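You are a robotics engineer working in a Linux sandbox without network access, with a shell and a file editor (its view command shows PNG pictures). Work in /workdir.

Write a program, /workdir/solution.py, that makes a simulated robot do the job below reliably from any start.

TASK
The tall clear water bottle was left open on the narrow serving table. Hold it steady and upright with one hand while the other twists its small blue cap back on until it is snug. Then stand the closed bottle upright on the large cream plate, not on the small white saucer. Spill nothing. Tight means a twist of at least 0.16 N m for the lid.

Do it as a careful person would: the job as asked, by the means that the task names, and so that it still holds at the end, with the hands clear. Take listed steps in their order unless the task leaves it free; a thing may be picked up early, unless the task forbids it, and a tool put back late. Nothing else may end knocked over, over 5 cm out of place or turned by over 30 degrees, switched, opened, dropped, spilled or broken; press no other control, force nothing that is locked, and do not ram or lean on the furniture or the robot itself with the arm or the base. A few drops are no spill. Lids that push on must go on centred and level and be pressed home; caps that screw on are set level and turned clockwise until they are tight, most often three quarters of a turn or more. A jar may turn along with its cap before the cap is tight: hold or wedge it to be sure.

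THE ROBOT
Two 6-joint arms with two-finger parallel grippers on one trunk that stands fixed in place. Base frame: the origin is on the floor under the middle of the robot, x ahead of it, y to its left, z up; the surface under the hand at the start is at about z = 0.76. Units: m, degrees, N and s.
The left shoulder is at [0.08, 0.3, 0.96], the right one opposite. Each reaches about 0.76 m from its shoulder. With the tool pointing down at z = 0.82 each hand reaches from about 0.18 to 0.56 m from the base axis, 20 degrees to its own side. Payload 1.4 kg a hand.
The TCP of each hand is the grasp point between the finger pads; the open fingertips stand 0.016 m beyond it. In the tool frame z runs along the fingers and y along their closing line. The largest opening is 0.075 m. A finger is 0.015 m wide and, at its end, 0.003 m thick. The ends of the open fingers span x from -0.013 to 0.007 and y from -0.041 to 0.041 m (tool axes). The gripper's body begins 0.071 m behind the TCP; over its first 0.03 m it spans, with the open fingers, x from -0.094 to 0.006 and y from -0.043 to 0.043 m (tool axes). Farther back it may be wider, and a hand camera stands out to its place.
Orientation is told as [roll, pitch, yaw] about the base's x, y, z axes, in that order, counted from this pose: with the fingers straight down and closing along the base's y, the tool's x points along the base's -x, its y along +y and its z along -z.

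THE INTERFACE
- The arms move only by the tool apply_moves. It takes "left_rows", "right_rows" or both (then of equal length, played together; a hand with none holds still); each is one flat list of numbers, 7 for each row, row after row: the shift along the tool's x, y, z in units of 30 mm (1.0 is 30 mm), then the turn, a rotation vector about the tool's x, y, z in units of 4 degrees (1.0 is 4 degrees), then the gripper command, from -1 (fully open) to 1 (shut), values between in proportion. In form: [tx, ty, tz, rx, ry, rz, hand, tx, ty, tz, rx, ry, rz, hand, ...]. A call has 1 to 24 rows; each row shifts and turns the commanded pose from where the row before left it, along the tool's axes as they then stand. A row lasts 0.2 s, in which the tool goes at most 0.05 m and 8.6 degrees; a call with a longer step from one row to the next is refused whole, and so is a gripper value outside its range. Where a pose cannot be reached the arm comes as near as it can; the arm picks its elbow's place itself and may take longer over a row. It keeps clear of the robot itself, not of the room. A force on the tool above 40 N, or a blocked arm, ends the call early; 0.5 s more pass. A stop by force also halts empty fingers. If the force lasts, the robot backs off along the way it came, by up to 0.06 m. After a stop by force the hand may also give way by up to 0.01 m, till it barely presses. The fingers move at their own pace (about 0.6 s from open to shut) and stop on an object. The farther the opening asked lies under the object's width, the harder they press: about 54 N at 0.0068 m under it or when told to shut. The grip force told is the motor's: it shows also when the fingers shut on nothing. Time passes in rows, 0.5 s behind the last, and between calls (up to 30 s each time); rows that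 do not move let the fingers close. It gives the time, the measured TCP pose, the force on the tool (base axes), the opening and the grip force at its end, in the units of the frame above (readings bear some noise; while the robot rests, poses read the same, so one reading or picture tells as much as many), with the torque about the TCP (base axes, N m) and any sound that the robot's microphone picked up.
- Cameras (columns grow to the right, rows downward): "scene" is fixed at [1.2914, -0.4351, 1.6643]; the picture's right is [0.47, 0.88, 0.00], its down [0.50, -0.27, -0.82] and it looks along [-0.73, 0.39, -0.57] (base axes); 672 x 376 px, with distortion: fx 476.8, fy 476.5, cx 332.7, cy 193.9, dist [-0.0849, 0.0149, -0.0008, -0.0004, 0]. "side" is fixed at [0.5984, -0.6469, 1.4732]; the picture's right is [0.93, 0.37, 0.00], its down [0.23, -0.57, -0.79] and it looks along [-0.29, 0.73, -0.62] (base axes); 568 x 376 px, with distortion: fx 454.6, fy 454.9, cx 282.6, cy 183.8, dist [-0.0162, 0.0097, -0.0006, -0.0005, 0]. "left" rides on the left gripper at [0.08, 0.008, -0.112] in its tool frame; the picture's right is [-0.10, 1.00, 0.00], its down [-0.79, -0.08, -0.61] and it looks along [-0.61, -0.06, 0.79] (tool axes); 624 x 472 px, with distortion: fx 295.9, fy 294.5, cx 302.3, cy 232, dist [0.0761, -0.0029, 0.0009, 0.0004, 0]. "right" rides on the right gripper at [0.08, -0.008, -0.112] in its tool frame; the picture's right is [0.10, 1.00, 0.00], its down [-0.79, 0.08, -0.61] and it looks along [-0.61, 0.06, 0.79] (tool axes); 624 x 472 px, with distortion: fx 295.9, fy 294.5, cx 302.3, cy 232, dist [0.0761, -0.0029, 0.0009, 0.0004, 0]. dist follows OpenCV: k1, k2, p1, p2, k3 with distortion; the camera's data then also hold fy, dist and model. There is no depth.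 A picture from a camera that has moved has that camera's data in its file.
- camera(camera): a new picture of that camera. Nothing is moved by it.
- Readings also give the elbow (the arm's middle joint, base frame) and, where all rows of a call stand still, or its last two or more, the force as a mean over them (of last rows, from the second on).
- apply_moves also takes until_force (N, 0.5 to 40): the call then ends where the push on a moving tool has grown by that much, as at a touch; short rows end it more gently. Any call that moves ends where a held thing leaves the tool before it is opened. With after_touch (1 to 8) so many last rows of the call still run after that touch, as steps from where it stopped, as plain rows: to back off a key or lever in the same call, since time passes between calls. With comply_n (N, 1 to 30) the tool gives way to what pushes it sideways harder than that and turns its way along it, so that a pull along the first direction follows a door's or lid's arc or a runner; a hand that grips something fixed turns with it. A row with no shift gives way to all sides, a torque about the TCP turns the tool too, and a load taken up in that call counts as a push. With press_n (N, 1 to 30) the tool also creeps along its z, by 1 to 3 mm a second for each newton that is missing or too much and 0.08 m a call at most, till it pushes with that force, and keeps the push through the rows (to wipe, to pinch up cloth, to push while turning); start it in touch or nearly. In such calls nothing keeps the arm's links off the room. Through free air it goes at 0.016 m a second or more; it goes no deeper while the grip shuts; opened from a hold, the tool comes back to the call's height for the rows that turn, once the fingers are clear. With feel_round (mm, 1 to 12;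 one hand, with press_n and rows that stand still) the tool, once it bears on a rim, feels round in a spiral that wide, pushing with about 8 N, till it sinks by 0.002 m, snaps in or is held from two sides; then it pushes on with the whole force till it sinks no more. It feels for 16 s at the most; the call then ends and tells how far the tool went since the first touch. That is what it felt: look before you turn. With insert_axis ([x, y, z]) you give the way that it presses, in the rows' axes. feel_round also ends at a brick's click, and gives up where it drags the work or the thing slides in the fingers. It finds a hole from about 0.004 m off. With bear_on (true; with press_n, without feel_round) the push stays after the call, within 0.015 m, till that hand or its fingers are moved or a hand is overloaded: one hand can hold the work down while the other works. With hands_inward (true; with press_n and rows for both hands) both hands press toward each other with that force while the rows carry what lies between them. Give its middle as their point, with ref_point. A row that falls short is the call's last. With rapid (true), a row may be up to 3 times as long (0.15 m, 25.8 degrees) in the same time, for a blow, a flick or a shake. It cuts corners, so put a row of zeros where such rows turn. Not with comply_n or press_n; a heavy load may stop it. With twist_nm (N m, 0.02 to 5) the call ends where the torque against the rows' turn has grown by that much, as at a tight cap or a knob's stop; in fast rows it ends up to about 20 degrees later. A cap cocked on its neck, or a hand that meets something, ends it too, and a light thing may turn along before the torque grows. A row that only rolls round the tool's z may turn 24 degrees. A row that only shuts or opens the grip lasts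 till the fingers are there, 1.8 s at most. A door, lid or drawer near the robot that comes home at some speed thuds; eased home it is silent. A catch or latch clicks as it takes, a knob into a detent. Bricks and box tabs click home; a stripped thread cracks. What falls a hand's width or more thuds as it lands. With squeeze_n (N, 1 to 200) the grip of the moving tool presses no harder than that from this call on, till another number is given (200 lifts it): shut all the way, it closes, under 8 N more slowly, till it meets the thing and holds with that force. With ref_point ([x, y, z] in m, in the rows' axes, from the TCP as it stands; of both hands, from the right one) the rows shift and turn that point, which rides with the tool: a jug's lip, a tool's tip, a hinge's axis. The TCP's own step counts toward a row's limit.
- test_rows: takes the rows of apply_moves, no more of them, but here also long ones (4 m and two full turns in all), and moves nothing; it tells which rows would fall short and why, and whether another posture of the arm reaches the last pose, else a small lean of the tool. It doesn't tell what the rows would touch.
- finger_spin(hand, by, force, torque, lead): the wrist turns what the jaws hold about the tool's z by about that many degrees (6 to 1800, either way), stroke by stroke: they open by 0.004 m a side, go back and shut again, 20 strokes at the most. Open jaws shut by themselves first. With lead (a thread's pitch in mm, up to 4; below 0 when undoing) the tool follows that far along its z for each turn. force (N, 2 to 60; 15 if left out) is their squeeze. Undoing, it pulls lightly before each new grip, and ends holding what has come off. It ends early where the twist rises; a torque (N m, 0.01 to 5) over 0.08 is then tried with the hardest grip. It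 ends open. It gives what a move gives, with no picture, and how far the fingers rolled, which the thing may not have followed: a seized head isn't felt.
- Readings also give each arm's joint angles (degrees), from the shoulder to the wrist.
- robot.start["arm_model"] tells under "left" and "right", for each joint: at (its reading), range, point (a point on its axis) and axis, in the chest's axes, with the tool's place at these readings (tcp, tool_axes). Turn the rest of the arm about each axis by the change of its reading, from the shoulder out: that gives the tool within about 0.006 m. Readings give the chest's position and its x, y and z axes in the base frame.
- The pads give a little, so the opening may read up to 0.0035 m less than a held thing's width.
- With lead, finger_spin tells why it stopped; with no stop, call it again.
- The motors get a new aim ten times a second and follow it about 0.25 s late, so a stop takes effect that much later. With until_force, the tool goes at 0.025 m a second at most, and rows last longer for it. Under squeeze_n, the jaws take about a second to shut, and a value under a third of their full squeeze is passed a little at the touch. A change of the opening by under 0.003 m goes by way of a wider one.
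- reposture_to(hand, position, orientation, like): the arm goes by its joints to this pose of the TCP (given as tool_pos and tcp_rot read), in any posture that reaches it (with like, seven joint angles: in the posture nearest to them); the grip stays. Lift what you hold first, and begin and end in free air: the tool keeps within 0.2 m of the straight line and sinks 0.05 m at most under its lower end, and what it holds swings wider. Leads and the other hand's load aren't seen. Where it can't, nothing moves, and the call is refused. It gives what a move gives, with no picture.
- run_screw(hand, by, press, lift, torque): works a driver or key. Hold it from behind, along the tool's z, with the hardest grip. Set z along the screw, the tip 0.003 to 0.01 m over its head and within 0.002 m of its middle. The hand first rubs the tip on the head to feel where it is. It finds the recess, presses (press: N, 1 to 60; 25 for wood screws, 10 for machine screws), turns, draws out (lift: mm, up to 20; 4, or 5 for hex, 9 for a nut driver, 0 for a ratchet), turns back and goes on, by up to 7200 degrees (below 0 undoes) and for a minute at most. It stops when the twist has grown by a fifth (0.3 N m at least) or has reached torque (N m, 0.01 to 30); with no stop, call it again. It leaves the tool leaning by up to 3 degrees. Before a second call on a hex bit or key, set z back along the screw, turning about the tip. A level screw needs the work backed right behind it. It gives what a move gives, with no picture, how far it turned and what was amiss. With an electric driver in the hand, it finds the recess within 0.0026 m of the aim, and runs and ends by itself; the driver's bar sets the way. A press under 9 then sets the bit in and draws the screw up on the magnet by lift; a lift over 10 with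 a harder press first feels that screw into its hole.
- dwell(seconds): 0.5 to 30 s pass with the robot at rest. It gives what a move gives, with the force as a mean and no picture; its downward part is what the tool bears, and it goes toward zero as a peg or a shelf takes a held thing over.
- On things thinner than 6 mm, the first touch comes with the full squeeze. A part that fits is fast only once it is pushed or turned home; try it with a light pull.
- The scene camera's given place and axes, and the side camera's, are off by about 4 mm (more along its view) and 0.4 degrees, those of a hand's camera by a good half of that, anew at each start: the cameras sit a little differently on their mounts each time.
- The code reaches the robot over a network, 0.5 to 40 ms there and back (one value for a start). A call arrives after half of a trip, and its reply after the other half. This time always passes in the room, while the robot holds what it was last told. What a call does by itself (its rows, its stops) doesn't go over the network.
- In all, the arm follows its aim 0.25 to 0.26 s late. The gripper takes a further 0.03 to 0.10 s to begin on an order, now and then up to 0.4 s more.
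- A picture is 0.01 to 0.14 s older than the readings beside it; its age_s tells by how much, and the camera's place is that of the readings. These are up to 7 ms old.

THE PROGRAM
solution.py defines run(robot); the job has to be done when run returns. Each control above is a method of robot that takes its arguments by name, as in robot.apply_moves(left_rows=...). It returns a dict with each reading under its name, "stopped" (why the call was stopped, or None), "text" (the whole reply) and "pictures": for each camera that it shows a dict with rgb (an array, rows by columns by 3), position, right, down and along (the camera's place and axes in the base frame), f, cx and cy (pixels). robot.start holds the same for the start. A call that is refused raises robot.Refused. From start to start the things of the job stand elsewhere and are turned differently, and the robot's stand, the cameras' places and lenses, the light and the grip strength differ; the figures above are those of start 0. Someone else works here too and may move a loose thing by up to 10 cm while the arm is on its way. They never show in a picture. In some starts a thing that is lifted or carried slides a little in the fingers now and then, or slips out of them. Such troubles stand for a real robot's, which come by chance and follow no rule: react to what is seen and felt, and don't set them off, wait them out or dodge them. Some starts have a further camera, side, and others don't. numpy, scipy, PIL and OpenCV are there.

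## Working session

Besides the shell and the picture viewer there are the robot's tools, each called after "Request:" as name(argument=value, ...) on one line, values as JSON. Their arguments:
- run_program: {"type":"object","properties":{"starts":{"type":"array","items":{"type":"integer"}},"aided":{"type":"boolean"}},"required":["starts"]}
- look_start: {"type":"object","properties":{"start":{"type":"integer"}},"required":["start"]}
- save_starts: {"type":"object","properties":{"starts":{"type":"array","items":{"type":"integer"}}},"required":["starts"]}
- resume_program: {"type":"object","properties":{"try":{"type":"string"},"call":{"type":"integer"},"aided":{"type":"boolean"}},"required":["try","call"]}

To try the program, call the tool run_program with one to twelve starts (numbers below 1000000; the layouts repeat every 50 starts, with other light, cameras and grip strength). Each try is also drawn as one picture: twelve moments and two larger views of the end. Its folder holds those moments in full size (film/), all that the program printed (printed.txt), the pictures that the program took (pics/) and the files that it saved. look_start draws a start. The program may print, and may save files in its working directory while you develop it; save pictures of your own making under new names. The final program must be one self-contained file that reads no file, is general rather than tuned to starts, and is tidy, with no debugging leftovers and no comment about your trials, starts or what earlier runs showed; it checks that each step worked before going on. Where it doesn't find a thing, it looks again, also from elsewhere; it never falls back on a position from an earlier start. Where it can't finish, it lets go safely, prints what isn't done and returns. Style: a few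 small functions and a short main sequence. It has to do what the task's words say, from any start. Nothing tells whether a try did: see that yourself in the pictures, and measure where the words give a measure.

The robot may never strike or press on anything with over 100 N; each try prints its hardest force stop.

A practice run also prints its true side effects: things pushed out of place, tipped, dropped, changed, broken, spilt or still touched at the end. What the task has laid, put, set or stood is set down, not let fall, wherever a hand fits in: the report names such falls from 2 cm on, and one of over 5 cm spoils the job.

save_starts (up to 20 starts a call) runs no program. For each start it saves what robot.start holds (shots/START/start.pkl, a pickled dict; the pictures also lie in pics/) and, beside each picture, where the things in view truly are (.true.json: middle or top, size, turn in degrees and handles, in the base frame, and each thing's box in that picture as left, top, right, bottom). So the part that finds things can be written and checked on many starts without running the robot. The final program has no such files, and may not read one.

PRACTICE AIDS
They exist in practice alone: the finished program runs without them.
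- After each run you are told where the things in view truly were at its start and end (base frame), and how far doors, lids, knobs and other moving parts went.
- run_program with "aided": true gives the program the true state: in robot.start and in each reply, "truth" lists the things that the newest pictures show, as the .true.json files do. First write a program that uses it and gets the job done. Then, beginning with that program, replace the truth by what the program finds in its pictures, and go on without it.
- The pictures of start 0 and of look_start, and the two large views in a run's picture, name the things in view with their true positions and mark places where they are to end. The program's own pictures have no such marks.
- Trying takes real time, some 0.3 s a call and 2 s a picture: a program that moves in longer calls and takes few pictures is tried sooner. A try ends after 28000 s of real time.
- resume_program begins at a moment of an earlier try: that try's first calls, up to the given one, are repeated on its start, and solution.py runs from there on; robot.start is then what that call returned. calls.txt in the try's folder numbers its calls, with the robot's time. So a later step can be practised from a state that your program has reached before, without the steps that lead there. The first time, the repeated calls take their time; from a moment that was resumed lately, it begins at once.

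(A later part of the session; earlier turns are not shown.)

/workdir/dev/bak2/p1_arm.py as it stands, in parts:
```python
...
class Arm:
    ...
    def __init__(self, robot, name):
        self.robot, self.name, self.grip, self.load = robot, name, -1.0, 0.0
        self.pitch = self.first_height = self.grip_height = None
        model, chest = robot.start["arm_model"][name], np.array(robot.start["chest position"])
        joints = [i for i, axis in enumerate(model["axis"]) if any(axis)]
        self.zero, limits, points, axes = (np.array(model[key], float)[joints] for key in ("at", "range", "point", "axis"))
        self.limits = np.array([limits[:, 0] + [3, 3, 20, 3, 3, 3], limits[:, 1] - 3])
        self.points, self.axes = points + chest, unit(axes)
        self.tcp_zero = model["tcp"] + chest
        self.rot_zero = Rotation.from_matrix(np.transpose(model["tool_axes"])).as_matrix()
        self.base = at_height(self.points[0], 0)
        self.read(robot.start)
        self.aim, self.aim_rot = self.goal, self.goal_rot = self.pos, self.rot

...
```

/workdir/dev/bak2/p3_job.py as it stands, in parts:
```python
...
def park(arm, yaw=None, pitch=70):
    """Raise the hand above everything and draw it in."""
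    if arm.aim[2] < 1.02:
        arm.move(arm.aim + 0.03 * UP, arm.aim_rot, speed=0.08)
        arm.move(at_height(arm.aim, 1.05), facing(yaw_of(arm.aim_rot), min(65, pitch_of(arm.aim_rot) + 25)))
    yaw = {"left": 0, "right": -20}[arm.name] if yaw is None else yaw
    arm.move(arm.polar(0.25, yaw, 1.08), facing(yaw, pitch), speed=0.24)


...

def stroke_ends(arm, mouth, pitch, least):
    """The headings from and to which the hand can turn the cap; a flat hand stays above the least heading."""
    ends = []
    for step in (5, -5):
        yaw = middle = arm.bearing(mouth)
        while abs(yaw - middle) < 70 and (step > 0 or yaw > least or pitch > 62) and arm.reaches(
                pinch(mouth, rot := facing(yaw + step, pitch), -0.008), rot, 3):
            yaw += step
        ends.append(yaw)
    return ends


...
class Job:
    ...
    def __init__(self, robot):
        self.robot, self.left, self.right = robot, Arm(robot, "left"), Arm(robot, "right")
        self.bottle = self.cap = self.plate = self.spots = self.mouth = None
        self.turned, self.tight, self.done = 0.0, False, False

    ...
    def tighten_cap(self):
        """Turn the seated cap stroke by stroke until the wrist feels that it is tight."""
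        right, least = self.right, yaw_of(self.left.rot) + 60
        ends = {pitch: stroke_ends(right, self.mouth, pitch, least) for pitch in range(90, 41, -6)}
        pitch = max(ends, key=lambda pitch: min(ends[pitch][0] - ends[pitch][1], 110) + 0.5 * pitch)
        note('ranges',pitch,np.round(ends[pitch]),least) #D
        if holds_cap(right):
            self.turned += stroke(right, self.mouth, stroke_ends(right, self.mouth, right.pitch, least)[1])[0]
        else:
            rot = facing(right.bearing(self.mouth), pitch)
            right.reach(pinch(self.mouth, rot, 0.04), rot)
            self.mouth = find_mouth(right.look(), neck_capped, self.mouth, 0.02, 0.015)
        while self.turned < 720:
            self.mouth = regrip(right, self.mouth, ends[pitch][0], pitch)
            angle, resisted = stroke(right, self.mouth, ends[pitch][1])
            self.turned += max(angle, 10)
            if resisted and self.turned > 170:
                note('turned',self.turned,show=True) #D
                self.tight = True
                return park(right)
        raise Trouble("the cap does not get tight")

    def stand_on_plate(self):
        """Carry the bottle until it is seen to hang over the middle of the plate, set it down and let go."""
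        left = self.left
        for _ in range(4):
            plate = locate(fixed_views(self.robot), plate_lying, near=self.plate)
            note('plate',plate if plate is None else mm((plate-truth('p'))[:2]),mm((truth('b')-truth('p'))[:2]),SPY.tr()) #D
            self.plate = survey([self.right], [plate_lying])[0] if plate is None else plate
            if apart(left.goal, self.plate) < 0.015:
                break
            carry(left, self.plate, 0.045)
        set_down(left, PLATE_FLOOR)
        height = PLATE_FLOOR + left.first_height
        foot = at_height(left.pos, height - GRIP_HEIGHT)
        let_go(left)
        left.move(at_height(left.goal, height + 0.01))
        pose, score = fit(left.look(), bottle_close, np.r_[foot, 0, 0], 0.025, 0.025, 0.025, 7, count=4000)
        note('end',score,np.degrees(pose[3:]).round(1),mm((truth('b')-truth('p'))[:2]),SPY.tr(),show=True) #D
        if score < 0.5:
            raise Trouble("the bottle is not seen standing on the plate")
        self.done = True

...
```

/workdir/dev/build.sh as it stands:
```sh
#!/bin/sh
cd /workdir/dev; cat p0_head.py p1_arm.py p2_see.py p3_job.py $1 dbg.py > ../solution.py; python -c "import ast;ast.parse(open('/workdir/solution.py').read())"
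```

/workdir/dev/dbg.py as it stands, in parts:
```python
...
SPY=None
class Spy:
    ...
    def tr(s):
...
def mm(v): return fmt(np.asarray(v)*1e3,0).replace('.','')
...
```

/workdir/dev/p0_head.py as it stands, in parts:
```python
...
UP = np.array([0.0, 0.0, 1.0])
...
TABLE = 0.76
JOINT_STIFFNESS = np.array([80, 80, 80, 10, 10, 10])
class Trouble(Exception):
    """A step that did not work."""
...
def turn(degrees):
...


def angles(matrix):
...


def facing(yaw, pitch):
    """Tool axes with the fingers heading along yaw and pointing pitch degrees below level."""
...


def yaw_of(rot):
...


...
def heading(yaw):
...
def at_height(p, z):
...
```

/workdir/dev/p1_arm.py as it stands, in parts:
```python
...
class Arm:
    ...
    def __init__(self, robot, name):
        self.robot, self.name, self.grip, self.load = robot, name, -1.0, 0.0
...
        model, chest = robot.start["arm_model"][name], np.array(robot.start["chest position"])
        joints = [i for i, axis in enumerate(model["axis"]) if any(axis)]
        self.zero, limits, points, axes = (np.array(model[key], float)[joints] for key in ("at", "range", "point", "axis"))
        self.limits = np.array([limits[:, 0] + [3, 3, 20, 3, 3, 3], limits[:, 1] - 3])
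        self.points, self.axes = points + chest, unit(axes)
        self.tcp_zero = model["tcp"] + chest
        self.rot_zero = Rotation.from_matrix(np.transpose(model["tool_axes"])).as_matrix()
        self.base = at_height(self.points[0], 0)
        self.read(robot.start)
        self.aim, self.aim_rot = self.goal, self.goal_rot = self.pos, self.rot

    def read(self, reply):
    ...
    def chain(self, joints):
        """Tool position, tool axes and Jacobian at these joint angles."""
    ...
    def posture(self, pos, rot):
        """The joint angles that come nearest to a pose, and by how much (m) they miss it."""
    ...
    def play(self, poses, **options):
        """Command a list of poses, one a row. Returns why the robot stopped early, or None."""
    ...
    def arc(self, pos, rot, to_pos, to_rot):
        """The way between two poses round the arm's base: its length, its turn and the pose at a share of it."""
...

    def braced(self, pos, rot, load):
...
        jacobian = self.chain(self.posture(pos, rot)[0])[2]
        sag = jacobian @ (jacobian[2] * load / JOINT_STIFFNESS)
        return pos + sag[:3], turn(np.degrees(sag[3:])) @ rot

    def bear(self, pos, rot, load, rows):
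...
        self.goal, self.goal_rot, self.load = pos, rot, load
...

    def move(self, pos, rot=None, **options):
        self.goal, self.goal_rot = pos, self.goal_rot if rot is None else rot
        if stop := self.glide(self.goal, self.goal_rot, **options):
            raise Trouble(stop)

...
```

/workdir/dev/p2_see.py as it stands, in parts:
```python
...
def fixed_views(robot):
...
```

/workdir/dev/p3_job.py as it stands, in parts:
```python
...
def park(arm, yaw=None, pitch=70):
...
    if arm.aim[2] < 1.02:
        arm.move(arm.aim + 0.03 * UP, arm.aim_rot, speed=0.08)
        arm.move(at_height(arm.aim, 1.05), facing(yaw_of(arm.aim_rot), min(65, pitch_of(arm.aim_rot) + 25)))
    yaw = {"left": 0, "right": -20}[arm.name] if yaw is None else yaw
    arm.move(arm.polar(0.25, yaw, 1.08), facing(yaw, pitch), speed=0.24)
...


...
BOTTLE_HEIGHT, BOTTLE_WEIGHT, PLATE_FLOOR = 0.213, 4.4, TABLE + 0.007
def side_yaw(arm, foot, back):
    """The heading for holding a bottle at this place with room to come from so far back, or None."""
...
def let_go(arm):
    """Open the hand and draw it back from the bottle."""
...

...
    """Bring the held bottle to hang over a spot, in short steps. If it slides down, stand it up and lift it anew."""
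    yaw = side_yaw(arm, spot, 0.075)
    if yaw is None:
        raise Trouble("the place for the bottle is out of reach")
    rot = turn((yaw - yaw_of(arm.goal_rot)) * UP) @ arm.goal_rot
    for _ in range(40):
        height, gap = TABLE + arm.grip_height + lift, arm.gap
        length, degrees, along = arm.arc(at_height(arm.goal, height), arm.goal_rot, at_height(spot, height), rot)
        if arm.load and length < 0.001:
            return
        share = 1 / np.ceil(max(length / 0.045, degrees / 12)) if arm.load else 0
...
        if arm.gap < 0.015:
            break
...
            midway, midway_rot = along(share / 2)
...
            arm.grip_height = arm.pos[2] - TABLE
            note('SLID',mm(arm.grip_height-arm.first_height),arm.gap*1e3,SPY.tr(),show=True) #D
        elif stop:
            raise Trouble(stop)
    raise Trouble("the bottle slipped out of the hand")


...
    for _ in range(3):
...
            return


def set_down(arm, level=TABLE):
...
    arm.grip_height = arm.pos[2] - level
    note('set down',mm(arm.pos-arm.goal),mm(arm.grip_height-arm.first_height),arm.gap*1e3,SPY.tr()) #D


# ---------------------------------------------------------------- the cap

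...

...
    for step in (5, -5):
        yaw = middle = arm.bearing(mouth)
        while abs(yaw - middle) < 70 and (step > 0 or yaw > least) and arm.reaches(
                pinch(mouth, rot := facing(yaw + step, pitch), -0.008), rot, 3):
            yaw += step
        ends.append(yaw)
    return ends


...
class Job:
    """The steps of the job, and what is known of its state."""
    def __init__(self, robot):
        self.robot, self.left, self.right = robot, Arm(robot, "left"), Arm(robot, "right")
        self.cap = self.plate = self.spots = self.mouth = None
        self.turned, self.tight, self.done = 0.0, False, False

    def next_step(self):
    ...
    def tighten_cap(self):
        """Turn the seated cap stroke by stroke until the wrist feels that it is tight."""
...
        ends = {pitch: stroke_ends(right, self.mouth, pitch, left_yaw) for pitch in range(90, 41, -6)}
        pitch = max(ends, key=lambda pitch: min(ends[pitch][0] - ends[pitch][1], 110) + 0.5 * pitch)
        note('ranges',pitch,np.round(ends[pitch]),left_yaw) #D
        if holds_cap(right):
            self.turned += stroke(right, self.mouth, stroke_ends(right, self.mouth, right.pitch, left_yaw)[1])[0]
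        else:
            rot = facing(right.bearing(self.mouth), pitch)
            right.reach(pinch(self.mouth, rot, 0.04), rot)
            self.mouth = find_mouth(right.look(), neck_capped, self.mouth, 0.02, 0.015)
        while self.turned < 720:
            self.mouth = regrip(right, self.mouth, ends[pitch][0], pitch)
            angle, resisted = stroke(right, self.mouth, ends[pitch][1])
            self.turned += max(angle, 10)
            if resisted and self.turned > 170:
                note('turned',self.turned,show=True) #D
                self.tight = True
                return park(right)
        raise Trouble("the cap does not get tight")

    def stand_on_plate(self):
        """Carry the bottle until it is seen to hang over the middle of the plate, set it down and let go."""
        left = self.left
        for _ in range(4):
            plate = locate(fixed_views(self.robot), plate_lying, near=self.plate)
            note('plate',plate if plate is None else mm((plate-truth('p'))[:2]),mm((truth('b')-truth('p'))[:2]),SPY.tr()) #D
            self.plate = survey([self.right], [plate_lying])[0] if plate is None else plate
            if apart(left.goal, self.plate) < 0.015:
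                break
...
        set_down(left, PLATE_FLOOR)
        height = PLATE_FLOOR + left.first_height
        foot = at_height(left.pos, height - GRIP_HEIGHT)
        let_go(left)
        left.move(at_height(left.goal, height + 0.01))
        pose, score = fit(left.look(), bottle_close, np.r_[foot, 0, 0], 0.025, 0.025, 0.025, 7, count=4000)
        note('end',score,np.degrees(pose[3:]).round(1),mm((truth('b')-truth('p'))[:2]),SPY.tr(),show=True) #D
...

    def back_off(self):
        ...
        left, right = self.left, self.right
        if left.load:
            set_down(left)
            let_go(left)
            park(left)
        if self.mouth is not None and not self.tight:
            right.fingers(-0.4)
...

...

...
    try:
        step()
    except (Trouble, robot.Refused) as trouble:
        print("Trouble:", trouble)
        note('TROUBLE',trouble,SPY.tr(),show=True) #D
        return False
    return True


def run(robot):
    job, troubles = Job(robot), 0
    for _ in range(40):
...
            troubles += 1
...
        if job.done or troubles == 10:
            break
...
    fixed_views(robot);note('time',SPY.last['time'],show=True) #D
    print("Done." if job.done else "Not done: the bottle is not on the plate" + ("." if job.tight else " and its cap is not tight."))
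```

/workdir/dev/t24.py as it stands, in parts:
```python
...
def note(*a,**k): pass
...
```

```bash
cd /workdir/dev && mkdir -p bak2 && cp p?_*.py bak2/ && python - <<'E'
import re
def sub(f,a,b):
    s=open(f).read(); assert s.count(a)==1,(f,a,s.count(a)); open(f,'w').write(s.replace(a,b))
s=open('p1_arm.py').read()
a=s.index('    def bear('); b=s.index('    def move(')
s=s[:a]+'''    def braced(self, pos, rot, load):
        """What to command so that the soft joints, giving way under a load (N), bring the tool to a pose."""
        jacobian = self.chain(self.posture(pos, rot)[0])[2]
        sag = jacobian @ (jacobian[2] * load / JOINT_STIFFNESS)
        return pos + sag[:3], turn(np.degrees(sag[3:])) @ rot

    def bear(self, pos, rot, load, rows):
        """Go to a pose with a load in the hand. A new load is taken up with a brief extra pull against friction."""
        along = self.arc(self.aim, self.aim_rot, *self.braced(pos, rot, load))[2]
        poses = [along(share) for share in np.arange(1, rows + 1) / rows]
        if load > self.load:
            poses[-1:-1] = [self.braced(pos, rot, 1.25 * load)] * 2
        self.goal, self.goal_rot, self.load = pos, rot, load
        return self.play(poses)

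'''+s[b:]
s=s.replace("        self.pitch = self.first_height = self.grip_height = None\n","        self.pitch = self.first_height = self.grip_height = 0.0\n")
open('p1_arm.py','w').write(s)
f='p3_job.py'
sub(f,'''    """Raise the hand above everything and draw it in."""''','''    """Raise the hand above everything and draw it in; there its reading shows what it is commanded to."""''')
sub(f,'''facing(yaw, pitch), speed=0.24)
''','''facing(yaw, pitch), speed=0.24)
    if np.linalg.norm(arm.aim - arm.pos) > 0.009 or np.linalg.norm(angles(arm.aim_rot @ arm.rot.T)) > 2:
        note('RESYNC',arm.name,mm(arm.aim-arm.pos),show=True) #D
        arm.aim, arm.aim_rot = arm.pos, arm.rot
        arm.move(arm.goal)
''')
s=open(f).read()
a=s.index('def carry('); b=s.index('# ---------------------------------------------------------------- the cap')
s=s[:a]+'''def carry(arm, spot, lift=0.028):
    """Bring the held bottle to hang over a spot, in short steps. If it slides down, stand it up and lift it anew."""
    yaw = side_yaw(arm, spot, 0.075)
    if yaw is None:
        raise Trouble("the place for the bottle is out of reach")
    rot = turn((yaw - yaw_of(arm.goal_rot)) * UP) @ arm.goal_rot
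    for _ in range(40):
        height, gap = TABLE + arm.grip_height + lift, arm.gap
        length, degrees, along = arm.arc(at_height(arm.goal, height), arm.goal_rot, at_height(spot, height), rot)
        if arm.load and length < 0.001:
            return
        share = 1 / np.ceil(max(length / 0.045, degrees / 12)) if arm.load else 0
        stop = arm.bear(*along(share), BOTTLE_WEIGHT, 3 if arm.load else 5)
        note('carry',round(share,2),mm(arm.pos-arm.goal),'lag',mm(arm.aim-arm.pos),arm.gap*1e3,SPY.tr()) #D
        if arm.gap < 0.015:
            break
        if arm.pos[2] > height + 0.022 or arm.gap < gap - 0.004:
            midway, midway_rot = along(share / 2)
            unload(arm, at_height(midway, arm.pos[2] - 0.005), midway_rot)
            arm.grip_height = arm.pos[2] - TABLE
            note('SLID',mm(arm.grip_height-arm.first_height),arm.gap*1e3,SPY.tr(),show=True) #D
        elif stop:
            raise Trouble(stop)
    raise Trouble("the bottle slipped out of the hand")


def unload(arm, pos, rot):
    """Give the bottle's weight over to what it stands on, also if the fingers lose touch on the way."""
    for _ in range(3):
        if not arm.bear(pos, rot, 0, 7):
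            return


def set_down(arm, level=TABLE):
    """Stand the bottle on what is under it; a hand that has lost it stays at its height."""
    unload(arm, at_height(arm.goal, level + arm.grip_height - 0.003 if arm.gap > 0.015 else arm.pos[2]), arm.goal_rot)
    arm.grip_height = arm.pos[2] - level
    note('set down',mm(arm.pos-arm.goal),mm(arm.grip_height-arm.first_height),arm.gap*1e3,SPY.tr()) #D


'''+s[b:]
a=s.index('def run(robot):')
s=s[:a]+'''def attempt(robot, step):
    """Run a step and tell whether it worked."""
    try:
        step()
    except (Trouble, robot.Refused) as trouble:
        print("Trouble:", trouble)
        note('TROUBLE',trouble,SPY.tr(),show=True) #D
        return False
    return True


def run(robot):
    job, troubles = Job(robot), 0
    for _ in range(40):
        if not attempt(robot, job.next_step()):
            troubles += 1
            attempt(robot, job.back_off)
        if job.done or troubles == 10:
            break
    attempt(robot, job.leave)
    fixed_views(robot);note('time',SPY.last['time'],show=True) #D
    print("Done." if job.done else "Not done: the bottle is not on the plate" + ("." if job.tight else " and its cap is not tight."))
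'''
open(f,'w').write(s)
sub(f,'''def stroke_ends(arm, mouth, pitch, least):
    """The headings from and to which the hand can turn the cap; a flat hand stays above the least heading."""
    ends = []
''','''def stroke_ends(arm, mouth, pitch, other_yaw):
    """The headings from and to which the hand can turn the cap; the flatter it is, the farther from the other hand's."""
    ends, least = [], other_yaw + min(60, 2 * (90 - pitch))
''')
sub(f,"(step > 0 or yaw > least or pitch > 62)","(step > 0 or yaw > least)")
sub(f,"right, least = self.right, yaw_of(self.left.rot) + 60","right, left_yaw = self.right, yaw_of(self.left.rot)")
sub(f,"stroke_ends(right, self.mouth, pitch, least) for","stroke_ends(right, self.mouth, pitch, left_yaw) for")
sub(f,"np.round(ends[pitch]),least)","np.round(ends[pitch]),left_yaw)")
sub(f,"right.pitch, least)[1])[0]","right.pitch, left_yaw)[1])[0]")
sub(f,"self.bottle = self.cap =","self.cap =")
sub(f,"carry(left, self.plate, 0.045)","carry(left, self.plate, 0.042)")
sub(f,'''        if left.load:
            set_down(left)
''','''        if left.load:
            set_down(left)
            let_go(left)
            park(left)
''')
E
./build.sh
```

```text
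(no output)
```

Request:
run_program(starts=[151,152,153,154,163,174], aided=true)

```text
start 151: the program ran to its end; ended at 206 s after 171 calls; force stops 0; side effects: none; picture: runs/039_start151/film.png
truly, at the start (base frame, m): water bottle middle [0.442, -0.275, 0.866], turned 6.0 degrees; side plate middle [0.414, 0.141, 0.77], turned 5.0 degrees; lid middle [0.438, -0.34, 0.766], turned -90.0 degrees
truly, at the end (base frame, m): water bottle middle [0.417, 0.148, 0.873], turned 67.0 degrees; side plate middle [0.414, 0.141, 0.77], turned 5.0 degrees; lid middle [0.417, 0.148, 0.976], turned 90.0 degrees
[95 p20] SEATED after 1 want [0.5,0.0] B[414,-201,867]t0 C[414,-201,973]t1y-67
[115 p24] TEXT regrip ['right hand out of reach, approached as f']
[116 p24] TEXT regrip ['right hand out of reach, approached as f']
[122 p24] TEXT swing ['right hand out of reach, approached as f']
[124 p25] TEXT regrip ['right hand out of reach, approached as f']
[125 p25] TEXT regrip ['right hand out of reach, approached as f']
[126 p25] TEXT regrip ['right hand out of reach, approached as f']
[127 p25] TEXT regrip ['right hand out of reach, approached as f']
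[129 p26] TEXT regrip ['right hand out of reach, approached as f']
[130 p26] TEXT regrip ['right hand out of reach, approached as f']
[132 p26] TEXT regrip ['right hand out of reach, approached as f']
[141 p27] stroke True 82.82 [np.float64(-0.13), np.float64(0.19), np.float64(0.37)] 30.7 B[413,-203,867]t1 C[411,-203,970]t1y29
[143 p27] turned 266.88
[165 p32] end 0.85 [0.100,0.600] [3,7] B[417,148,873]t0 C[417,148,976]t0y90
[171 p34] time 205.8
Done.

start 152: the program ran to its end; ended at 302 s after 243 calls; force stops 0; side effects: none; picture: runs/039_start152/film.png
truly, at the start (base frame, m): water bottle middle [0.504, -0.282, 0.866], turned 118.0 degrees; side plate middle [0.582, 0.335, 0.77], turned 47.0 degrees; lid middle [0.63, -0.293, 0.766], turned -90.0 degrees
truly, at the end (base frame, m): water bottle middle [0.556, 0.329, 0.873], turned 167.0 degrees; side plate middle [0.582, 0.335, 0.77], turned 47.0 degrees; lid middle [0.556, 0.329, 0.976], turned 60.0 degrees
[142 p29] SEATED after 4 want [0.5,0.0] B[505,-150,867]t0 C[505,-149,973]t1y-77
[207 p40] stroke True 23.29 [np.float64(-0.1), np.float64(0.3), np.float64(0.55)] 31.1 B[502,-153,867]t1 C[500,-153,970]t2y11
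[209 p40] turned 272.54
[215 p42] TEXT bear ['stopped in row 7 (left hand): the held thing left the tool; the comman']
[216 p42] SLID 96 27.9 B[492,-140,867]t0 C[492,-141,970]t1y12
[237 p45] end 0.82 [-1.900,-1.500] [-26,-6] B[556,329,873]t0 C[556,329,976]t0y60
[243 p47] time 301.7
Done.

start 153: the program ran to its end; ended at 480 s after 375 calls; force stops 0; side effects: none; picture: runs/039_start153/film.png
truly, at the start (base frame, m): water bottle middle [0.526, -0.334, 0.866], turned -32.0 degrees; side plate middle [0.442, 0.163, 0.77], turned 81.0 degrees; lid middle [0.48, -0.46, 0.766], turned -90.0 degrees
truly, at the end (base frame, m): water bottle middle [0.454, 0.171, 0.873], turned 27.0 degrees; side plate middle [0.442, 0.163, 0.77], turned 82.0 degrees; lid middle [0.454, 0.171, 0.976], turned 90.0 degrees
[139 p30] SEATED after 4 want [1.5,0.0] B[476,-203,867]t1 C[475,-202,973]t1y-57
[182 p37] stroke True 118.0 [np.float64(-0.03), np.float64(0.28), np.float64(0.32), np.float64(0.34)] 30.9 B[473,-206,867]t2 C[471,-209,971]t2y38
[184 p37] turned 265.85
[190 p39] TEXT bear ['stopped in row 7 (left hand): the arm was blocked; the commanded pose ']
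Trouble: stopped in row 7 (left hand): the arm was blocked; the commanded pose is now the measured one
[190 p39] TROUBLE stopped in row 7 (left hand): the arm was blocked; the commanded pose is now the measured one B[469,-200,868]t7 C[474,-210,971]t7y36
[196 p39] RESYNC left [1,-4,19]
[245 p54] TEXT bear ['stopped in row 7 (left hand): the arm was blocked; the commanded pose ']
Trouble: stopped in row 7 (left hand): the arm was blocked; the commanded pose is now the measured one
[245 p54] TROUBLE stopped in row 7 (left hand): the arm was blocked; the commanded pose is now the measured one B[469,-202,868]t6 C[476,-210,971]t6y36
[251 p54] RESYNC left [1,-3,18]
[298 p69] TEXT bear ['stopped in row 7 (left hand): the held thing left the tool; the comman']
[299 p69] SLID 99 27.8 B[469,-199,867]t2 C[467,-197,971]t2y32
[300 p69] TEXT bear ['stopped in row 7 (left hand): the arm was blocked; the commanded pose ']
Trouble: stopped in row 7 (left hand): the arm was blocked; the commanded pose is now the measured one
[300 p69] TROUBLE stopped in row 7 (left hand): the arm was blocked; the commanded pose is now the measured one B[455,-186,875]t6 C[462,-194,978]t6y31
[306 p69] RESYNC left [-3,3,19]
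[369 p87] end 0.82 [-2.500,1.800] [12,8] B[454,171,873]t0 C[454,171,976]t0y90
[375 p89] time 479.8
Done.

start 154: the program ran to its end; ended at 233 s after 197 calls; force stops 0; side effects: none; picture: runs/039_start154/film.png
truly, at the start (base frame, m): water bottle middle [0.545, -0.158, 0.866], turned -19.0 degrees; side plate middle [0.447, 0.268, 0.77], turned -80.0 degrees; lid middle [0.53, -0.246, 0.766], turned -90.0 degrees
truly, at the end (base frame, m): water bottle middle [0.449, 0.264, 0.873], turned 48.0 degrees; side plate middle [0.447, 0.268, 0.77], turned -80.0 degrees; lid middle [0.449, 0.264, 0.976], turned 86.0 degrees
[90 p20] SEATED after 1 want [0.5,0.0] B[489,-88,867]t0 C[488,-87,973]t0y-71
[165 p33] stroke True 15.84 [np.float64(-0.24), np.float64(0.25), np.float64(0.29), np.float64(0.38)] 30.7 B[489,-89,867]t0 C[488,-89,970]t0y19
[167 p33] turned 268.78
[170 p33] RESYNC right [-7,0,1]
[191 p38] end 0.83 [-1.900,0.700] [2,-4] B[449,264,873]t0 C[449,264,976]t0y86
[197 p40] time 233.1
Done.

start 163: the program ran to its end; ended at 479 s after 298 calls; force stops 0; side effects: none; picture: runs/039_start163/film.png
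truly, at the start (base frame, m): water bottle middle [0.29, 0.161, 0.866], turned 62.0 degrees; side plate middle [0.041, 0.595, 0.77], turned -178.0 degrees; lid middle [0.52, 0.088, 0.766], turned -45.0 degrees; cloth napkin middle [0.724, 0.369, 0.768]; paper tissue middle [0.498, 0.655, 0.763]
truly, at the end (base frame, m): water bottle middle [0.29, 0.161, 0.866], turned 62.0 degrees; side plate middle [0.041, 0.595, 0.77], turned -178.0 degrees; lid middle [0.52, 0.088, 0.766], turned -45.0 degrees
nd out of reach, approached as f']
[146 p49] TEXT take_bottle ['right hand out of reach, approached as f']
Trouble: the right hand did not get to its place
[146 p49] TROUBLE the right hand did not get to its place B[290,161,866]t0 C[520,88,766]t0y-45
[172 p59] TEXT take_bottle ['right hand out of reach, approached as f']
[173 p59] TEXT take_bottle ['right hand out of reach, approached as f']
[174 p59] TEXT take_bottle ['right hand out of reach, approached as f']
[175 p59] TEXT take_bottle ['right hand out of reach, approached as f']
Trouble: the right hand did not get to its place
[175 p59] TROUBLE the right hand did not get to its place B[290,161,866]t0 C[520,88,766]t0y-45
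[201 p69] TEXT take_bottle ['right hand out of reach, approached as f']
[202 p69] TEXT take_bottle ['right hand out of reach, approached as f']
[203 p69] TEXT take_bottle ['right hand out of reach, approached as f']
[204 p69] TEXT take_bottle ['right hand out of reach, approached as f']
Trouble: the right hand did not get to its place
[204 p69] TROUBLE the right hand did not get to its place B[290,161,866]t0 C[520,88,766]t0y-45
[230 p79] TEXT take_bottle ['right hand out of reach, approached as f']
[231 p79] TEXT take_bottle ['right hand out of reach, approached as f']
[232 p79] TEXT take_bottle ['right hand out of reach, approached as f']
[233 p79] TEXT take_bottle ['right hand out of reach, approached as f']
Trouble: the right hand did not get to its place
[233 p79] TROUBLE the right hand did not get to its place B[290,161,866]t0 C[520,88,766]t0y-45
[259 p89] TEXT take_bottle ['right hand out of reach, approached as f']
[260 p89] TEXT take_bottle ['right hand out of reach, approached as f']
[261 p89] TEXT take_bottle ['right hand out of reach, approached as f']
[262 p89] TEXT take_bottle ['right hand out of reach, approached as f']
Trouble: the right hand did not get to its place
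[262 p89] TROUBLE the right hand did not get to its place B[290,161,866]t0 C[520,88,766]t0y-45
[288 p99] TEXT take_bottle ['right hand out of reach, approached as f']
[289 p99] TEXT take_bottle ['right hand out of reach, approached as f']
[290 p99] TEXT take_bottle ['right hand out of reach, approached as f']
[291 p99] TEXT take_bottle ['right hand out of reach, approached as f']
Trouble: the right hand did not get to its place
[291 p99] TROUBLE the right hand did not get to its place B[290,161,866]t0 C[520,88,766]t0y-45
[298 p101] time 479.1
Not done: the bottle is not on the plate and its cap is not tight.

start 174: the program ran to its end; ended at 334 s after 268 calls; force stops 0; side effects: none; picture: runs/039_start174/film.png
truly, at the start (base frame, m): water bottle middle [0.575, 0.04, 0.866], turned 93.0 degrees; side plate middle [0.364, 0.363, 0.77], turned 55.0 degrees; cloth napkin middle [0.724, 0.369, 0.768]; lid middle [0.669, -0.061, 0.766], turned -45.0 degrees; paper tissue middle [0.498, 0.655, 0.763]
truly, at the end (base frame, m): water bottle middle [0.369, 0.362, 0.873], turned 177.0 degrees; side plate middle [0.364, 0.363, 0.77], turned 55.0 degrees; lid middle [0.369, 0.362, 0.976], turned 155.0 degrees
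[103 p21] SEATED after 2 want [0.2,0.2] B[477,127,867]t0 C[477,128,973]t0y-21
Trouble: the bottle's neck is not where it should be
[131 p26] TROUBLE the bottle's neck is not where it should be B[477,127,867]t0 C[478,127,972]t0y-79
Trouble: the bottle's neck is not where it should be
[181 p34] TROUBLE the bottle's neck is not where it should be B[478,127,867]t0 C[479,127,971]t0y-175
[240 p43] stroke True 15.87 [np.float64(-0.13), np.float64(0.27), np.float64(0.41)] 30.7 B[478,127,867]t1 C[480,127,970]t1y75
[242 p43] TEXT stroke ['right hand out of reach, approached as f']
[242 p43] turned 269.51
[244 p43] TEXT park ['right hand out of reach, approached as f']
[262 p48] end 0.87 [3.900,-1.500] [5,-1] B[369,362,873]t0 C[369,362,976]t0y155
[268 p50] time 333.7
Done.
```

```bash
cd /workdir/dev; grep -h -E "carry|\] grip |SLID|set down" ../runs/039_start15[1234]/notes.txt ../runs/039_start174/notes.txt | cut -c1-150; timeout 200 python t31.py '039_start153' | cut -c1-200
```

```text
[44 p12] grip 63.4 [434,-275,869] B[441,-275,867]t0 C[438,-340,766]t0y-90
[45 p12] carry 0 [4,-4,-10] lag [6,-11,67] 63.4 B[443,-280,881]t1 C[438,-340,766]t0y-90
[46 p12] carry 0.5 [1,-3,-11] lag [9,-12,64] 63.4 B[427,-242,880]t2 C[438,-340,766]t0y-90
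[47 p12] carry 1.0 [2,-4,-10] lag [9,-11,61] 63.4 B[416,-205,882]t1 C[438,-340,766]t0y-90
[48 p12] set down [-2,-0,2] -1 63.4 B[414,-201,867]t1 C[438,-340,766]t0y-90
[149 p29] carry 0 [1,-6,-6] lag [10,-9,56] 63.4 B[416,-206,900]t1 C[415,-206,1003]t1y29
[150 p29] carry 0.11 [-2,-6,-8] lag [13,-8,56] 63.4 B[426,-167,898]t1 C[425,-169,1002]t1y35
[151 p29] carry 0.12 [1,-7,-7] lag [11,-6,53] 63.4 B[438,-127,901]t1 C[437,-129,1004]t1y42
[152 p29] carry 0.14 [1,-6,-6] lag [11,-6,50] 63.4 B[445,-85,903]t2 C[444,-88,1006]t2y49
[153 p29] carry 0.17 [1,-6,-5] lag [11,-6,46] 63.4 B[449,-45,905]t2 C[447,-48,1009]t2y55
[154 p29] carry 0.2 [2,-7,-4] lag [11,-4,42] 63.4 B[450,-7,907]t2 C[447,-10,1011]t2y62
[155 p29] carry 0.25 [2,-7,-3] lag [11,-3,38] 63.4 B[447,31,909]t2 C[444,28,1013]t2y69
[156 p29] carry 0.33 [3,-7,0] lag [9,-2,32] 63.4 B[442,67,913]t3 C[438,64,1017]t3y75
[157 p29] carry 0.5 [4,-8,1] lag [8,-0,28] 63.4 B[433,101,915]t3 C[429,98,1018]t3y82
[158 p29] carry 1.0 [5,-6,2] lag [7,-1,25] 63.4 B[422,135,916]t3 C[418,132,1020]t3y89
[161 p31] set down [-2,-1,-5] -9 63.4 B[417,141,874]t3 C[416,136,977]t3y89
[46 p12] grip 62.2 [501,-282,856] B[504,-282,867]t0 C[630,-293,766]t0y-90
[47 p12] carry 0 [3,-2,-3] lag [15,1,37] 62.2 B[506,-282,890]t0 C[630,-293,766]t0y-90
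[48 p12] carry 0.25 [-1,-1,-4] lag [20,2,39] 62.2 B[506,-250,889]t1 C[630,-293,766]t0y-90
[49 p12] carry 0.33 [2,-1,3] lag [16,4,33] 62.2 B[511,-217,897]t1 C[630,-293,766]t0y-90
[50 p12] carry 0.5 [1,-1,-1] lag [18,5,39] 62.2 B[510,-184,893]t1 C[630,-293,766]t0y-90
[51 p12] carry 1.0 [0,1,0] lag [18,5,38] 62.2 B[506,-149,894]t1 C[630,-293,766]t0y-90
[52 p12] set down [-1,-1,3] -0 62.2 B[506,-149,867]t0 C[630,-293,766]t0y-90
[81 p18] grip 61.3 [494,-157,874] B[505,-150,867]t0 C[630,-293,766]t0y-90
[215 p42] carry 0 [13,-12,57] lag [0,0,0] 27.8 B[500,-150,867]t0 C[500,-150,970]t0y12
[216 p42] SLID 96 27.9 B[492,-140,867]t0 C[492,-141,970]t1y12
[217 p42] carry 0 [6,-3,-0] lag [3,-6,54] 27.8 B[490,-140,906]t2 C[493,-142,1010]t2y12
[218 p42] carry 0.08 [5,-5,-6] lag [5,-4,59] 27.8 B[509,-108,902]t3 C[513,-110,1005]t3y15
[219 p42] carry 0.08 [4,-5,-6] lag [6,-3,59] 27.8 B[528,-74,903]t3 C[533,-76,1006]t3y19
[220 p42] carry 0.09 [5,-6,-2] lag [6,-1,55] 27.8 B[547,-38,907]t3 C[551,-40,1010]t3y23
[221 p42] carry 0.1 [5,-5,-4] lag [6,-2,56] 27.8 B[562,1,906]t3 C[567,-1,1009]t3y26
[222 p42] carry 0.11 [4,-5,-5] lag [8,-1,56] 27.8 B[573,38,906]t3 C[578,36,1009]t3y30
[223 p42] carry 0.12 [7,-3,-5] lag [5,-2,55] 27.8 B[585,77,906]t3 C[590,76,1010]t3y34
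[224 p42] carry 0.14 [7,-3,-5] lag [5,-1,55] 27.8 B[593,114,907]t2 C[597,114,1010]t2y38
[225 p42] carry 0.17 [6,-4,-4] lag [7,-0,54] 27.8 B[595,151,908]t2 C[599,152,1011]t2y41
[226 p42] carry 0.2 [6,-4,-3] lag [7,2,52] 27.8 B[597,187,909]t2 C[601,188,1013]t2y45
[227 p42] carry 0.25 [6,-4,-3] lag [8,2,52] 27.8 B[594,225,909]t2 C[598,226,1013]t2y49
[228 p42] carry 0.33 [6,-1,-4] lag [8,-0,52] 27.8 B[591,264,909]t2 C[594,265,1013]t2y53
[229 p42] carry 0.5 [6,-3,-5] lag [8,3,53] 27.8 B[584,296,908]t2 C[587,298,1012]t2y56
[230 p42] carry 1.0 [6,-1,-3] lag [7,1,50] 27.8 B[575,333,910]t2 C[579,335,1013]t2y60
[233 p44] set down [-5,-1,-5] 88 27.8 B[562,332,874]t4 C[568,334,977]t4y60
[48 p13] grip 62.0 [534,-332,821] B[526,-334,867]t0 C[480,-460,766]t0y-90
[49 p13] carry 0 [9,-0,12] lag [11,-2,22] 61.5 B[532,-333,867]t1 C[480,-460,766]t0y-90
[50 p13] carry 0.25 [13,-5,12] lag [7,5,21] 61.5 B[524,-302,867]t1 C[480,-460,766]t0y-90
[51 p13] carry 0.33 [13,-4,12] lag [7,5,19] 61.5 B[509,-266,867]t2 C[480,-460,766]t0y-90
[52 p13] carry 0.5 [14,-4,12] lag [5,6,18] 61.5 B[493,-232,867]t2 C[480,-460,766]t0y-90
[53 p13] carry 1.0 [15,-3,13] lag [4,6,17] 61.5 B[474,-201,867]t2 C[480,-460,766]t0y-90
[54 p13] set down [22,2,39] 36 61.5 B[478,-195,868]t4 C[480,-460,766]t0y-90
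[80 p19] grip 63.6 [461,-208,890] B[475,-203,867]t0 C[480,-460,766]t0y-90
[190 p39] carry 0 [-5,2,-32] lag [0,0,0] 63.5 B[469,-200,868]t7 C[474,-210,971]t7y36
[191 p39] set down [1,-4,11] 8 63.5 B[477,-209,867]t1 C[476,-210,970]t1y37
[242 p52] grip 63.3 [459,-212,889] B[477,-208,867]t0 C[476,-208,970]t0y37
[245 p54] carry 0 [-6,5,-39] lag [0,0,0] 63.3 B[469,-202,868]t6 C[476,-210,971]t6y36
[246 p54] set down [1,-2,5] 2 63.3 B[476,-211,867]t0 C[476,-211,970]t0y36
[295 p67] grip 63.8 [462,-214,890] B[477,-210,867]t0 C[477,-210,970]t0y36
[298 p69] carry 0 [8,-11,59] lag [0,0,0] 28.2 B[473,-205,867]t0 C[473,-205,970]t0y32
[299 p69] SLID 99 27.8 B[469,-199,867]t2 C[467,-197,971]t2y32
[300 p69] carry 0 [0,-0,-36] lag [0,0,0] 27.8 B[455,-186,875]t6 C[462,-194,978]t6y31
[301 p69] set down [2,-1,2] 98 27.8 B[462,-194,867]t1 C[463,-196,970]t1y31
[349 p82] grip 62.3 [444,-198,889] B[461,-193,867]t0 C[461,-193,970]t0y31
[352 p84] carry 0 [3,-3,-6] lag [7,-10,59] 62.2 B[462,-196,899]t1 C[461,-194,1003]t1y31
[353 p84] carry 0.1 [-1,-3,-10] lag [11,-9,61] 62.2 B[469,-158,895]t1 C[468,-159,999]t1y36
[354 p84] carry 0.11 [-1,-3,-9] lag [12,-8,58] 62.2 B[478,-119,898]t1 C[477,-121,1001]t1y42
[355 p84] carry 0.12 [-2,-4,-9] lag [14,-7,56] 62.2 B[484,-80,899]t1 C[482,-82,1003]t1y48
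[356 p84] carry 0.14 [-2,-4,-7] lag [14,-6,51] 62.2 B[487,-43,902]t2 C[485,-45,1005]t2y54
[357 p84] carry 0.17 [-1,-4,-6] lag [13,-5,48] 62.2 B[488,-6,904]t2 C[486,-8,1007]t2y61
[358 p84] carry 0.2 [-1,-3,-7] lag [13,-6,47] 62.2 B[485,30,904]t3 C[483,26,1007]t3y66
[359 p84] carry 0.25 [-1,-4,-5] lag [13,-4,42] 62.2 B[481,65,906]t3 C[478,61,1010]t3y73
[360 p84] carry 0.33 [-1,-3,-7] lag [13,-4,40] 61.8 B[472,100,900]t4 C[470,94,1003]t4y75
[361 p84] carry 0.5 [-1,-3,-5] lag [12,-4,36] 61.1 B[462,132,899]t4 C[459,126,1002]t4y81
[362 p84] carry 1.0 [-1,-3,-4] lag [12,-2,31] 61.5 B[450,162,902]t4 C[446,155,1005]t4y87
[365 p86] set down [-3,-2,4] 1 61.5 B[449,165,874]t4 C[446,159,977]t4y88
[44 p12] grip 63.0 [544,-161,862] B[546,-157,867]t0 C[530,-246,766]t0y-90
[45 p12] carry 0 [4,-2,-4] lag [10,-11,59] 63.0 B[548,-159,887]t0 C[530,-246,766]t0y-90
[46 p12] carry 0.5 [-1,-4,-9] lag [15,-9,60] 63.0 B[515,-127,883]t1 C[530,-246,766]t0y-90
[47 p12] carry 1.0 [0,-2,-9] lag [13,-10,56] 63.0 B[489,-91,884]t1 C[530,-246,766]t0y-90
[48 p12] set down [-2,-0,2] -1 63.0 B[489,-87,867]t0 C[530,-246,766]t0y-90
[174 p35] carry 0 [3,-4,0] lag [10,-8,48] 63.0 B[493,-92,906]t1 C[492,-91,1010]t1y19
[175 p35] carry 0.1 [-1,-5,-7] lag [15,-6,53] 63.0 B[498,-54,900]t1 C[499,-56,1003]t1y25
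[176 p35] carry 0.11 [-0,-5,-7] lag [15,-5,51] 63.0 B[504,-14,900]t1 C[505,-16,1004]t1y32
[177 p35] carry 0.12 [0,-5,-7] lag [15,-5,50] 63.0 B[508,25,901]t1 C[508,23,1004]t1y38
[178 p35] carry 0.14 [-0,-4,-7] lag [15,-5,48] 63.0 B[508,63,902]t1 C[509,62,1005]t1y45
[179 p35] carry 0.17 [1,-6,-6] lag [14,-2,45] 63.0 B[507,100,903]t1 C[507,99,1007]t1y52
[180 p35] carry 0.2 [2,-5,-3] lag [14,-1,39] 63.0 B[501,134,907]t1 C[501,133,1011]t1y59
[181 p35] carry 0.25 [2,-4,-4] lag [14,-1,39] 63.0 B[493,169,906]t1 C[493,167,1010]t1y65
[182 p35] carry 0.33 [3,-6,-2] lag [12,1,34] 63.0 B[483,199,908]t1 C[483,198,1012]t1y72
[183 p35] carry 0.5 [4,-6,0] lag [11,2,29] 63.0 B[471,229,911]t1 C[469,229,1015]t1y79
[184 p35] carry 1.0 [4,-4,0] lag [10,1,27] 63.0 B[456,259,912]t1 C[454,258,1015]t1y85
[187 p37] set down [-3,-1,-2] -6 63.0 B[450,262,873]t1 C[451,260,977]t1y86
[44 p12] grip 63.2 [578,42,848] B[575,40,867]t0 C[669,-61,766]t0y-45
[45 p12] carry 0 [2,-2,-7] lag [15,-6,53] 63.2 B[577,39,885]t1 C[669,-61,766]t0y-45
[46 p12] carry 0.33 [2,-3,-9] lag [16,-5,52] 63.2 B[545,67,883]t1 C[669,-61,766]t0y-45
[47 p12] carry 0.5 [2,-2,-8] lag [16,-6,47] 63.2 B[512,98,886]t1 C[669,-61,766]t0y-45
[48 p12] carry 1.0 [1,-3,-6] lag [16,-5,43] 63.2 B[478,125,887]t1 C[669,-61,766]t0y-45
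[49 p12] set down [-1,-0,2] -1 63.2 B[476,128,867]t0 C[669,-61,766]t0y-45
[248 p45] carry 0 [5,-3,1] lag [13,-4,37] 63.2 B[481,126,908]t1 C[483,125,1011]t1y75
[249 p45] carry 0.14 [3,-3,-3] lag [14,-3,39] 63.2 B[473,166,903]t2 C[476,166,1007]t2y86
[250 p45] carry 0.17 [3,-4,-2] lag [14,-1,35] 63.2 B[464,206,905]t1 C[466,207,1008]t1y97
[251 p45] carry 0.2 [5,-4,0] lag [11,0,29] 63.2 B[452,244,907]t2 C[454,246,1010]t2y108
[252 p45] carry 0.25 [5,-4,-2] lag [10,2,28] 63.2 B[435,278,904]t2 C[437,281,1008]t2y120
[253 p45] carry 0.33 [5,-2,-1] lag [9,1,23] 63.2 B[415,312,905]t2 C[416,316,1008]t2y131
[254 p45] carry 0.5 [1,-2,-5] lag [10,2,24] 63.2 B[389,340,899]t3 C[391,345,1003]t3y142
[255 p45] carry 1.0 [-0,-1,-6] lag [9,3,21] 63.2 B[364,365,898]t3 C[364,371,1001]t3y153
[258 p47] set down [2,1,7] 3 63.2 B[367,368,874]t3 C[365,372,977]t3y154
039_start153 49 r 7 dt 2.6 r 0.48 moved [10.,-0.,40.] lag 24 4.2 [-0.0,-1.0,-0.8,-2.5,-0.2,0.1] [0.5,0.5,-3.6] 
039_start153 50 r 3 dt 1.1 r 0.47 moved [-9.,32.,0.] lag 22 3.8 [0.4,-1.5,-0.2,-2.1,-0.7,0.3] [5.2,-3.3,-4.1] 
039_start153 51 r 3 dt 1.1 r 0.46 moved [-15.,36.,0.] lag 21 3.7 [0.3,-1.4,-0.3,-1.9,-1.0,0.3] [3.9,-2.4,-4.0] 
039_start153 52 r 3 dt 1.2 r 0.45 moved [-17.,33.,0.] lag 19 3.6 [0.3,-1.4,-0.1,-1.8,-1.2,0.2] [4.0,-2.1,-7.2] 
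039_start153 53 r 3 dt 1.1 r 0.43 moved [-20.,31.,0.] lag 18 3.1 [0.4,-1.5,-0.1,-1.4,-0.9,0.4] [3.5,-1.0,-3.4] 
039_start153 54 r 7 dt 2.0 r 0.44 moved [8.,5.,-4.] lag 45 8.6 [0.1,2.1,1.0,5.6,0.3,-0.4] [-4.4,-0.9,10.5] 
039_start153 190 l 7 dt 3.6 r 0.64 moved [-6.,2.,10.] lag 90 14.2 [-0.2,-3.4,-1.8,-9.0,0.5,1.2] [0.3,0.7,-1.0] the arm was blocked; the 
039_start153 191 l 7 dt 2.0 r 0.65 moved [7.,-6.,-2.] lag 12 1.3 [-0.1,0.4,1.0,-0.2,0.1,0.6] [-0.5,-0.2,1.2] 
039_start153 245 l 7 dt 3.1 r 0.64 moved [-5.,6.,3.] lag 62 8.6 [0.1,-2.8,-1.7,-4.1,-0.1,0.3] [1.6,-0.5,-0.9] the arm was blocked; the 
039_start153 246 l 7 dt 2.0 r 0.65 moved [7.,-7.,-1.] lag 5 0.3 [-0.1,0.2,0.9,-1.2,-0.4,-0.0] [0.2,0.6,-0.4] 
039_start153 298 l 7 dt 3.1 r 0.67 moved [8.,-11.,101.] lag 35 6.1 [0.0,1.4,-0.1,4.8,-0.5,0.4] [-2.8,5.2,-0.1] the held thing left the t
039_start153 299 l 7 dt 2.0 r 0.66 moved [-6.,8.,-2.] lag 5 2.2 [-0.1,-0.7,-0.2,3.0,-0.4,0.0] [1.2,-0.5,0.0] 
039_start153 300 l 7 dt 2.5 r 0.65 moved [-3.,3.,5.] lag 94 14.2 [0.0,-4.1,-1.6,-8.4,0.1,-0.0] [0.5,-0.9,-2.0] the arm was blocked; the 
039_start153 301 l 7 dt 2.0 r 0.65 moved [2.,-1.,-6.] lag 3 0.1 [0.1,-0.3,1.1,-0.9,0.1,0.0] [0.6,-0.9,0.0] 
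039_start153 352 l 7 dt 2.4 r 0.63 moved [3.,-2.,36.] lag 28 2.7 [0.1,-3.4,1.4,-0.6,-0.2,0.3] [3.9,-2.7,-6.8] 
039_start153 353 l 3 dt 1.1 r 0.61 moved [9.,39.,-4.] lag 33 4.1 [-0.1,-3.4,1.2,-1.8,0.4,0.4] [4.5,-5.7,-5.8] 
039_start153 354 l 3 dt 1.2 r 0.58 moved [9.,39.,1.] lag 32 4.1 [-0.3,-3.4,1.1,-1.9,0.3,0.0] [3.5,-3.9,-4.3] 
039_start153 355 l 3 dt 1.2 r 0.56 moved [5.,38.,1.] lag 33 3.8 [-0.5,-3.5,0.7,-1.0,0.2,-0.3] [3.6,-2.8,-4.0] 
039_start153 356 l 3 dt 1.2 r 0.54 moved [3.,38.,2.] lag 31 3.4 [-0.6,-3.7,0.5,-0.3,0.1,-0.7] [4.2,-2.1,-11.0] 
039_start153 357 l 3 dt 1.1 r 0.52 moved [1.,37.,1.] lag 31 3.2 [-0.6,-4.0,0.5,0.1,0.0,-1.0] [2.9,-2.8,-8.2] 
039_start153 358 l 3 dt 1.2 r 0.49 moved [-3.,37.,-1.] lag 33 3.2 [-0.6,-4.5,0.1,1.0,0.4,-0.9] [2.6,-3.8,-4.8] 
039_start153 359 l 3 dt 1.1 r 0.47 moved [-5.,34.,2.] lag 32 3.0 [-0.7,-4.6,0.2,1.0,0.3,-1.3] [4.7,-4.2,-6.7] 
039_start153 360 l 3 dt 1.7 r 0.45 moved [-8.,34.,-2.] lag 34 3.1 [-0.6,-5.2,-0.2,2.0,0.8,-1.4] [3.4,-2.4,-5.1] 
039_start153 361 l 3 dt 1.1 r 0.42 moved [-10.,32.,2.] lag 32 2.9 [-0.6,-5.3,-0.5,2.6,1.0,-1.6] [5.5,-4.2,-8.2] 
039_start153 362 l 3 dt 1.2 r 0.40 moved [-13.,30.,1.] lag 32 2.6 [-0.8,-5.7,-0.8,3.6,1.0,-2.0] [3.2,-3.7,-5.5] 
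039_start153 365 l 7 dt 2.6 r 0.40 moved [-2.,2.,-30.] lag 23 6.0 [-1.2,-4.1,2.0,6.2,-0.4,-2.4] [-2.1,0.1,6.7] 
```

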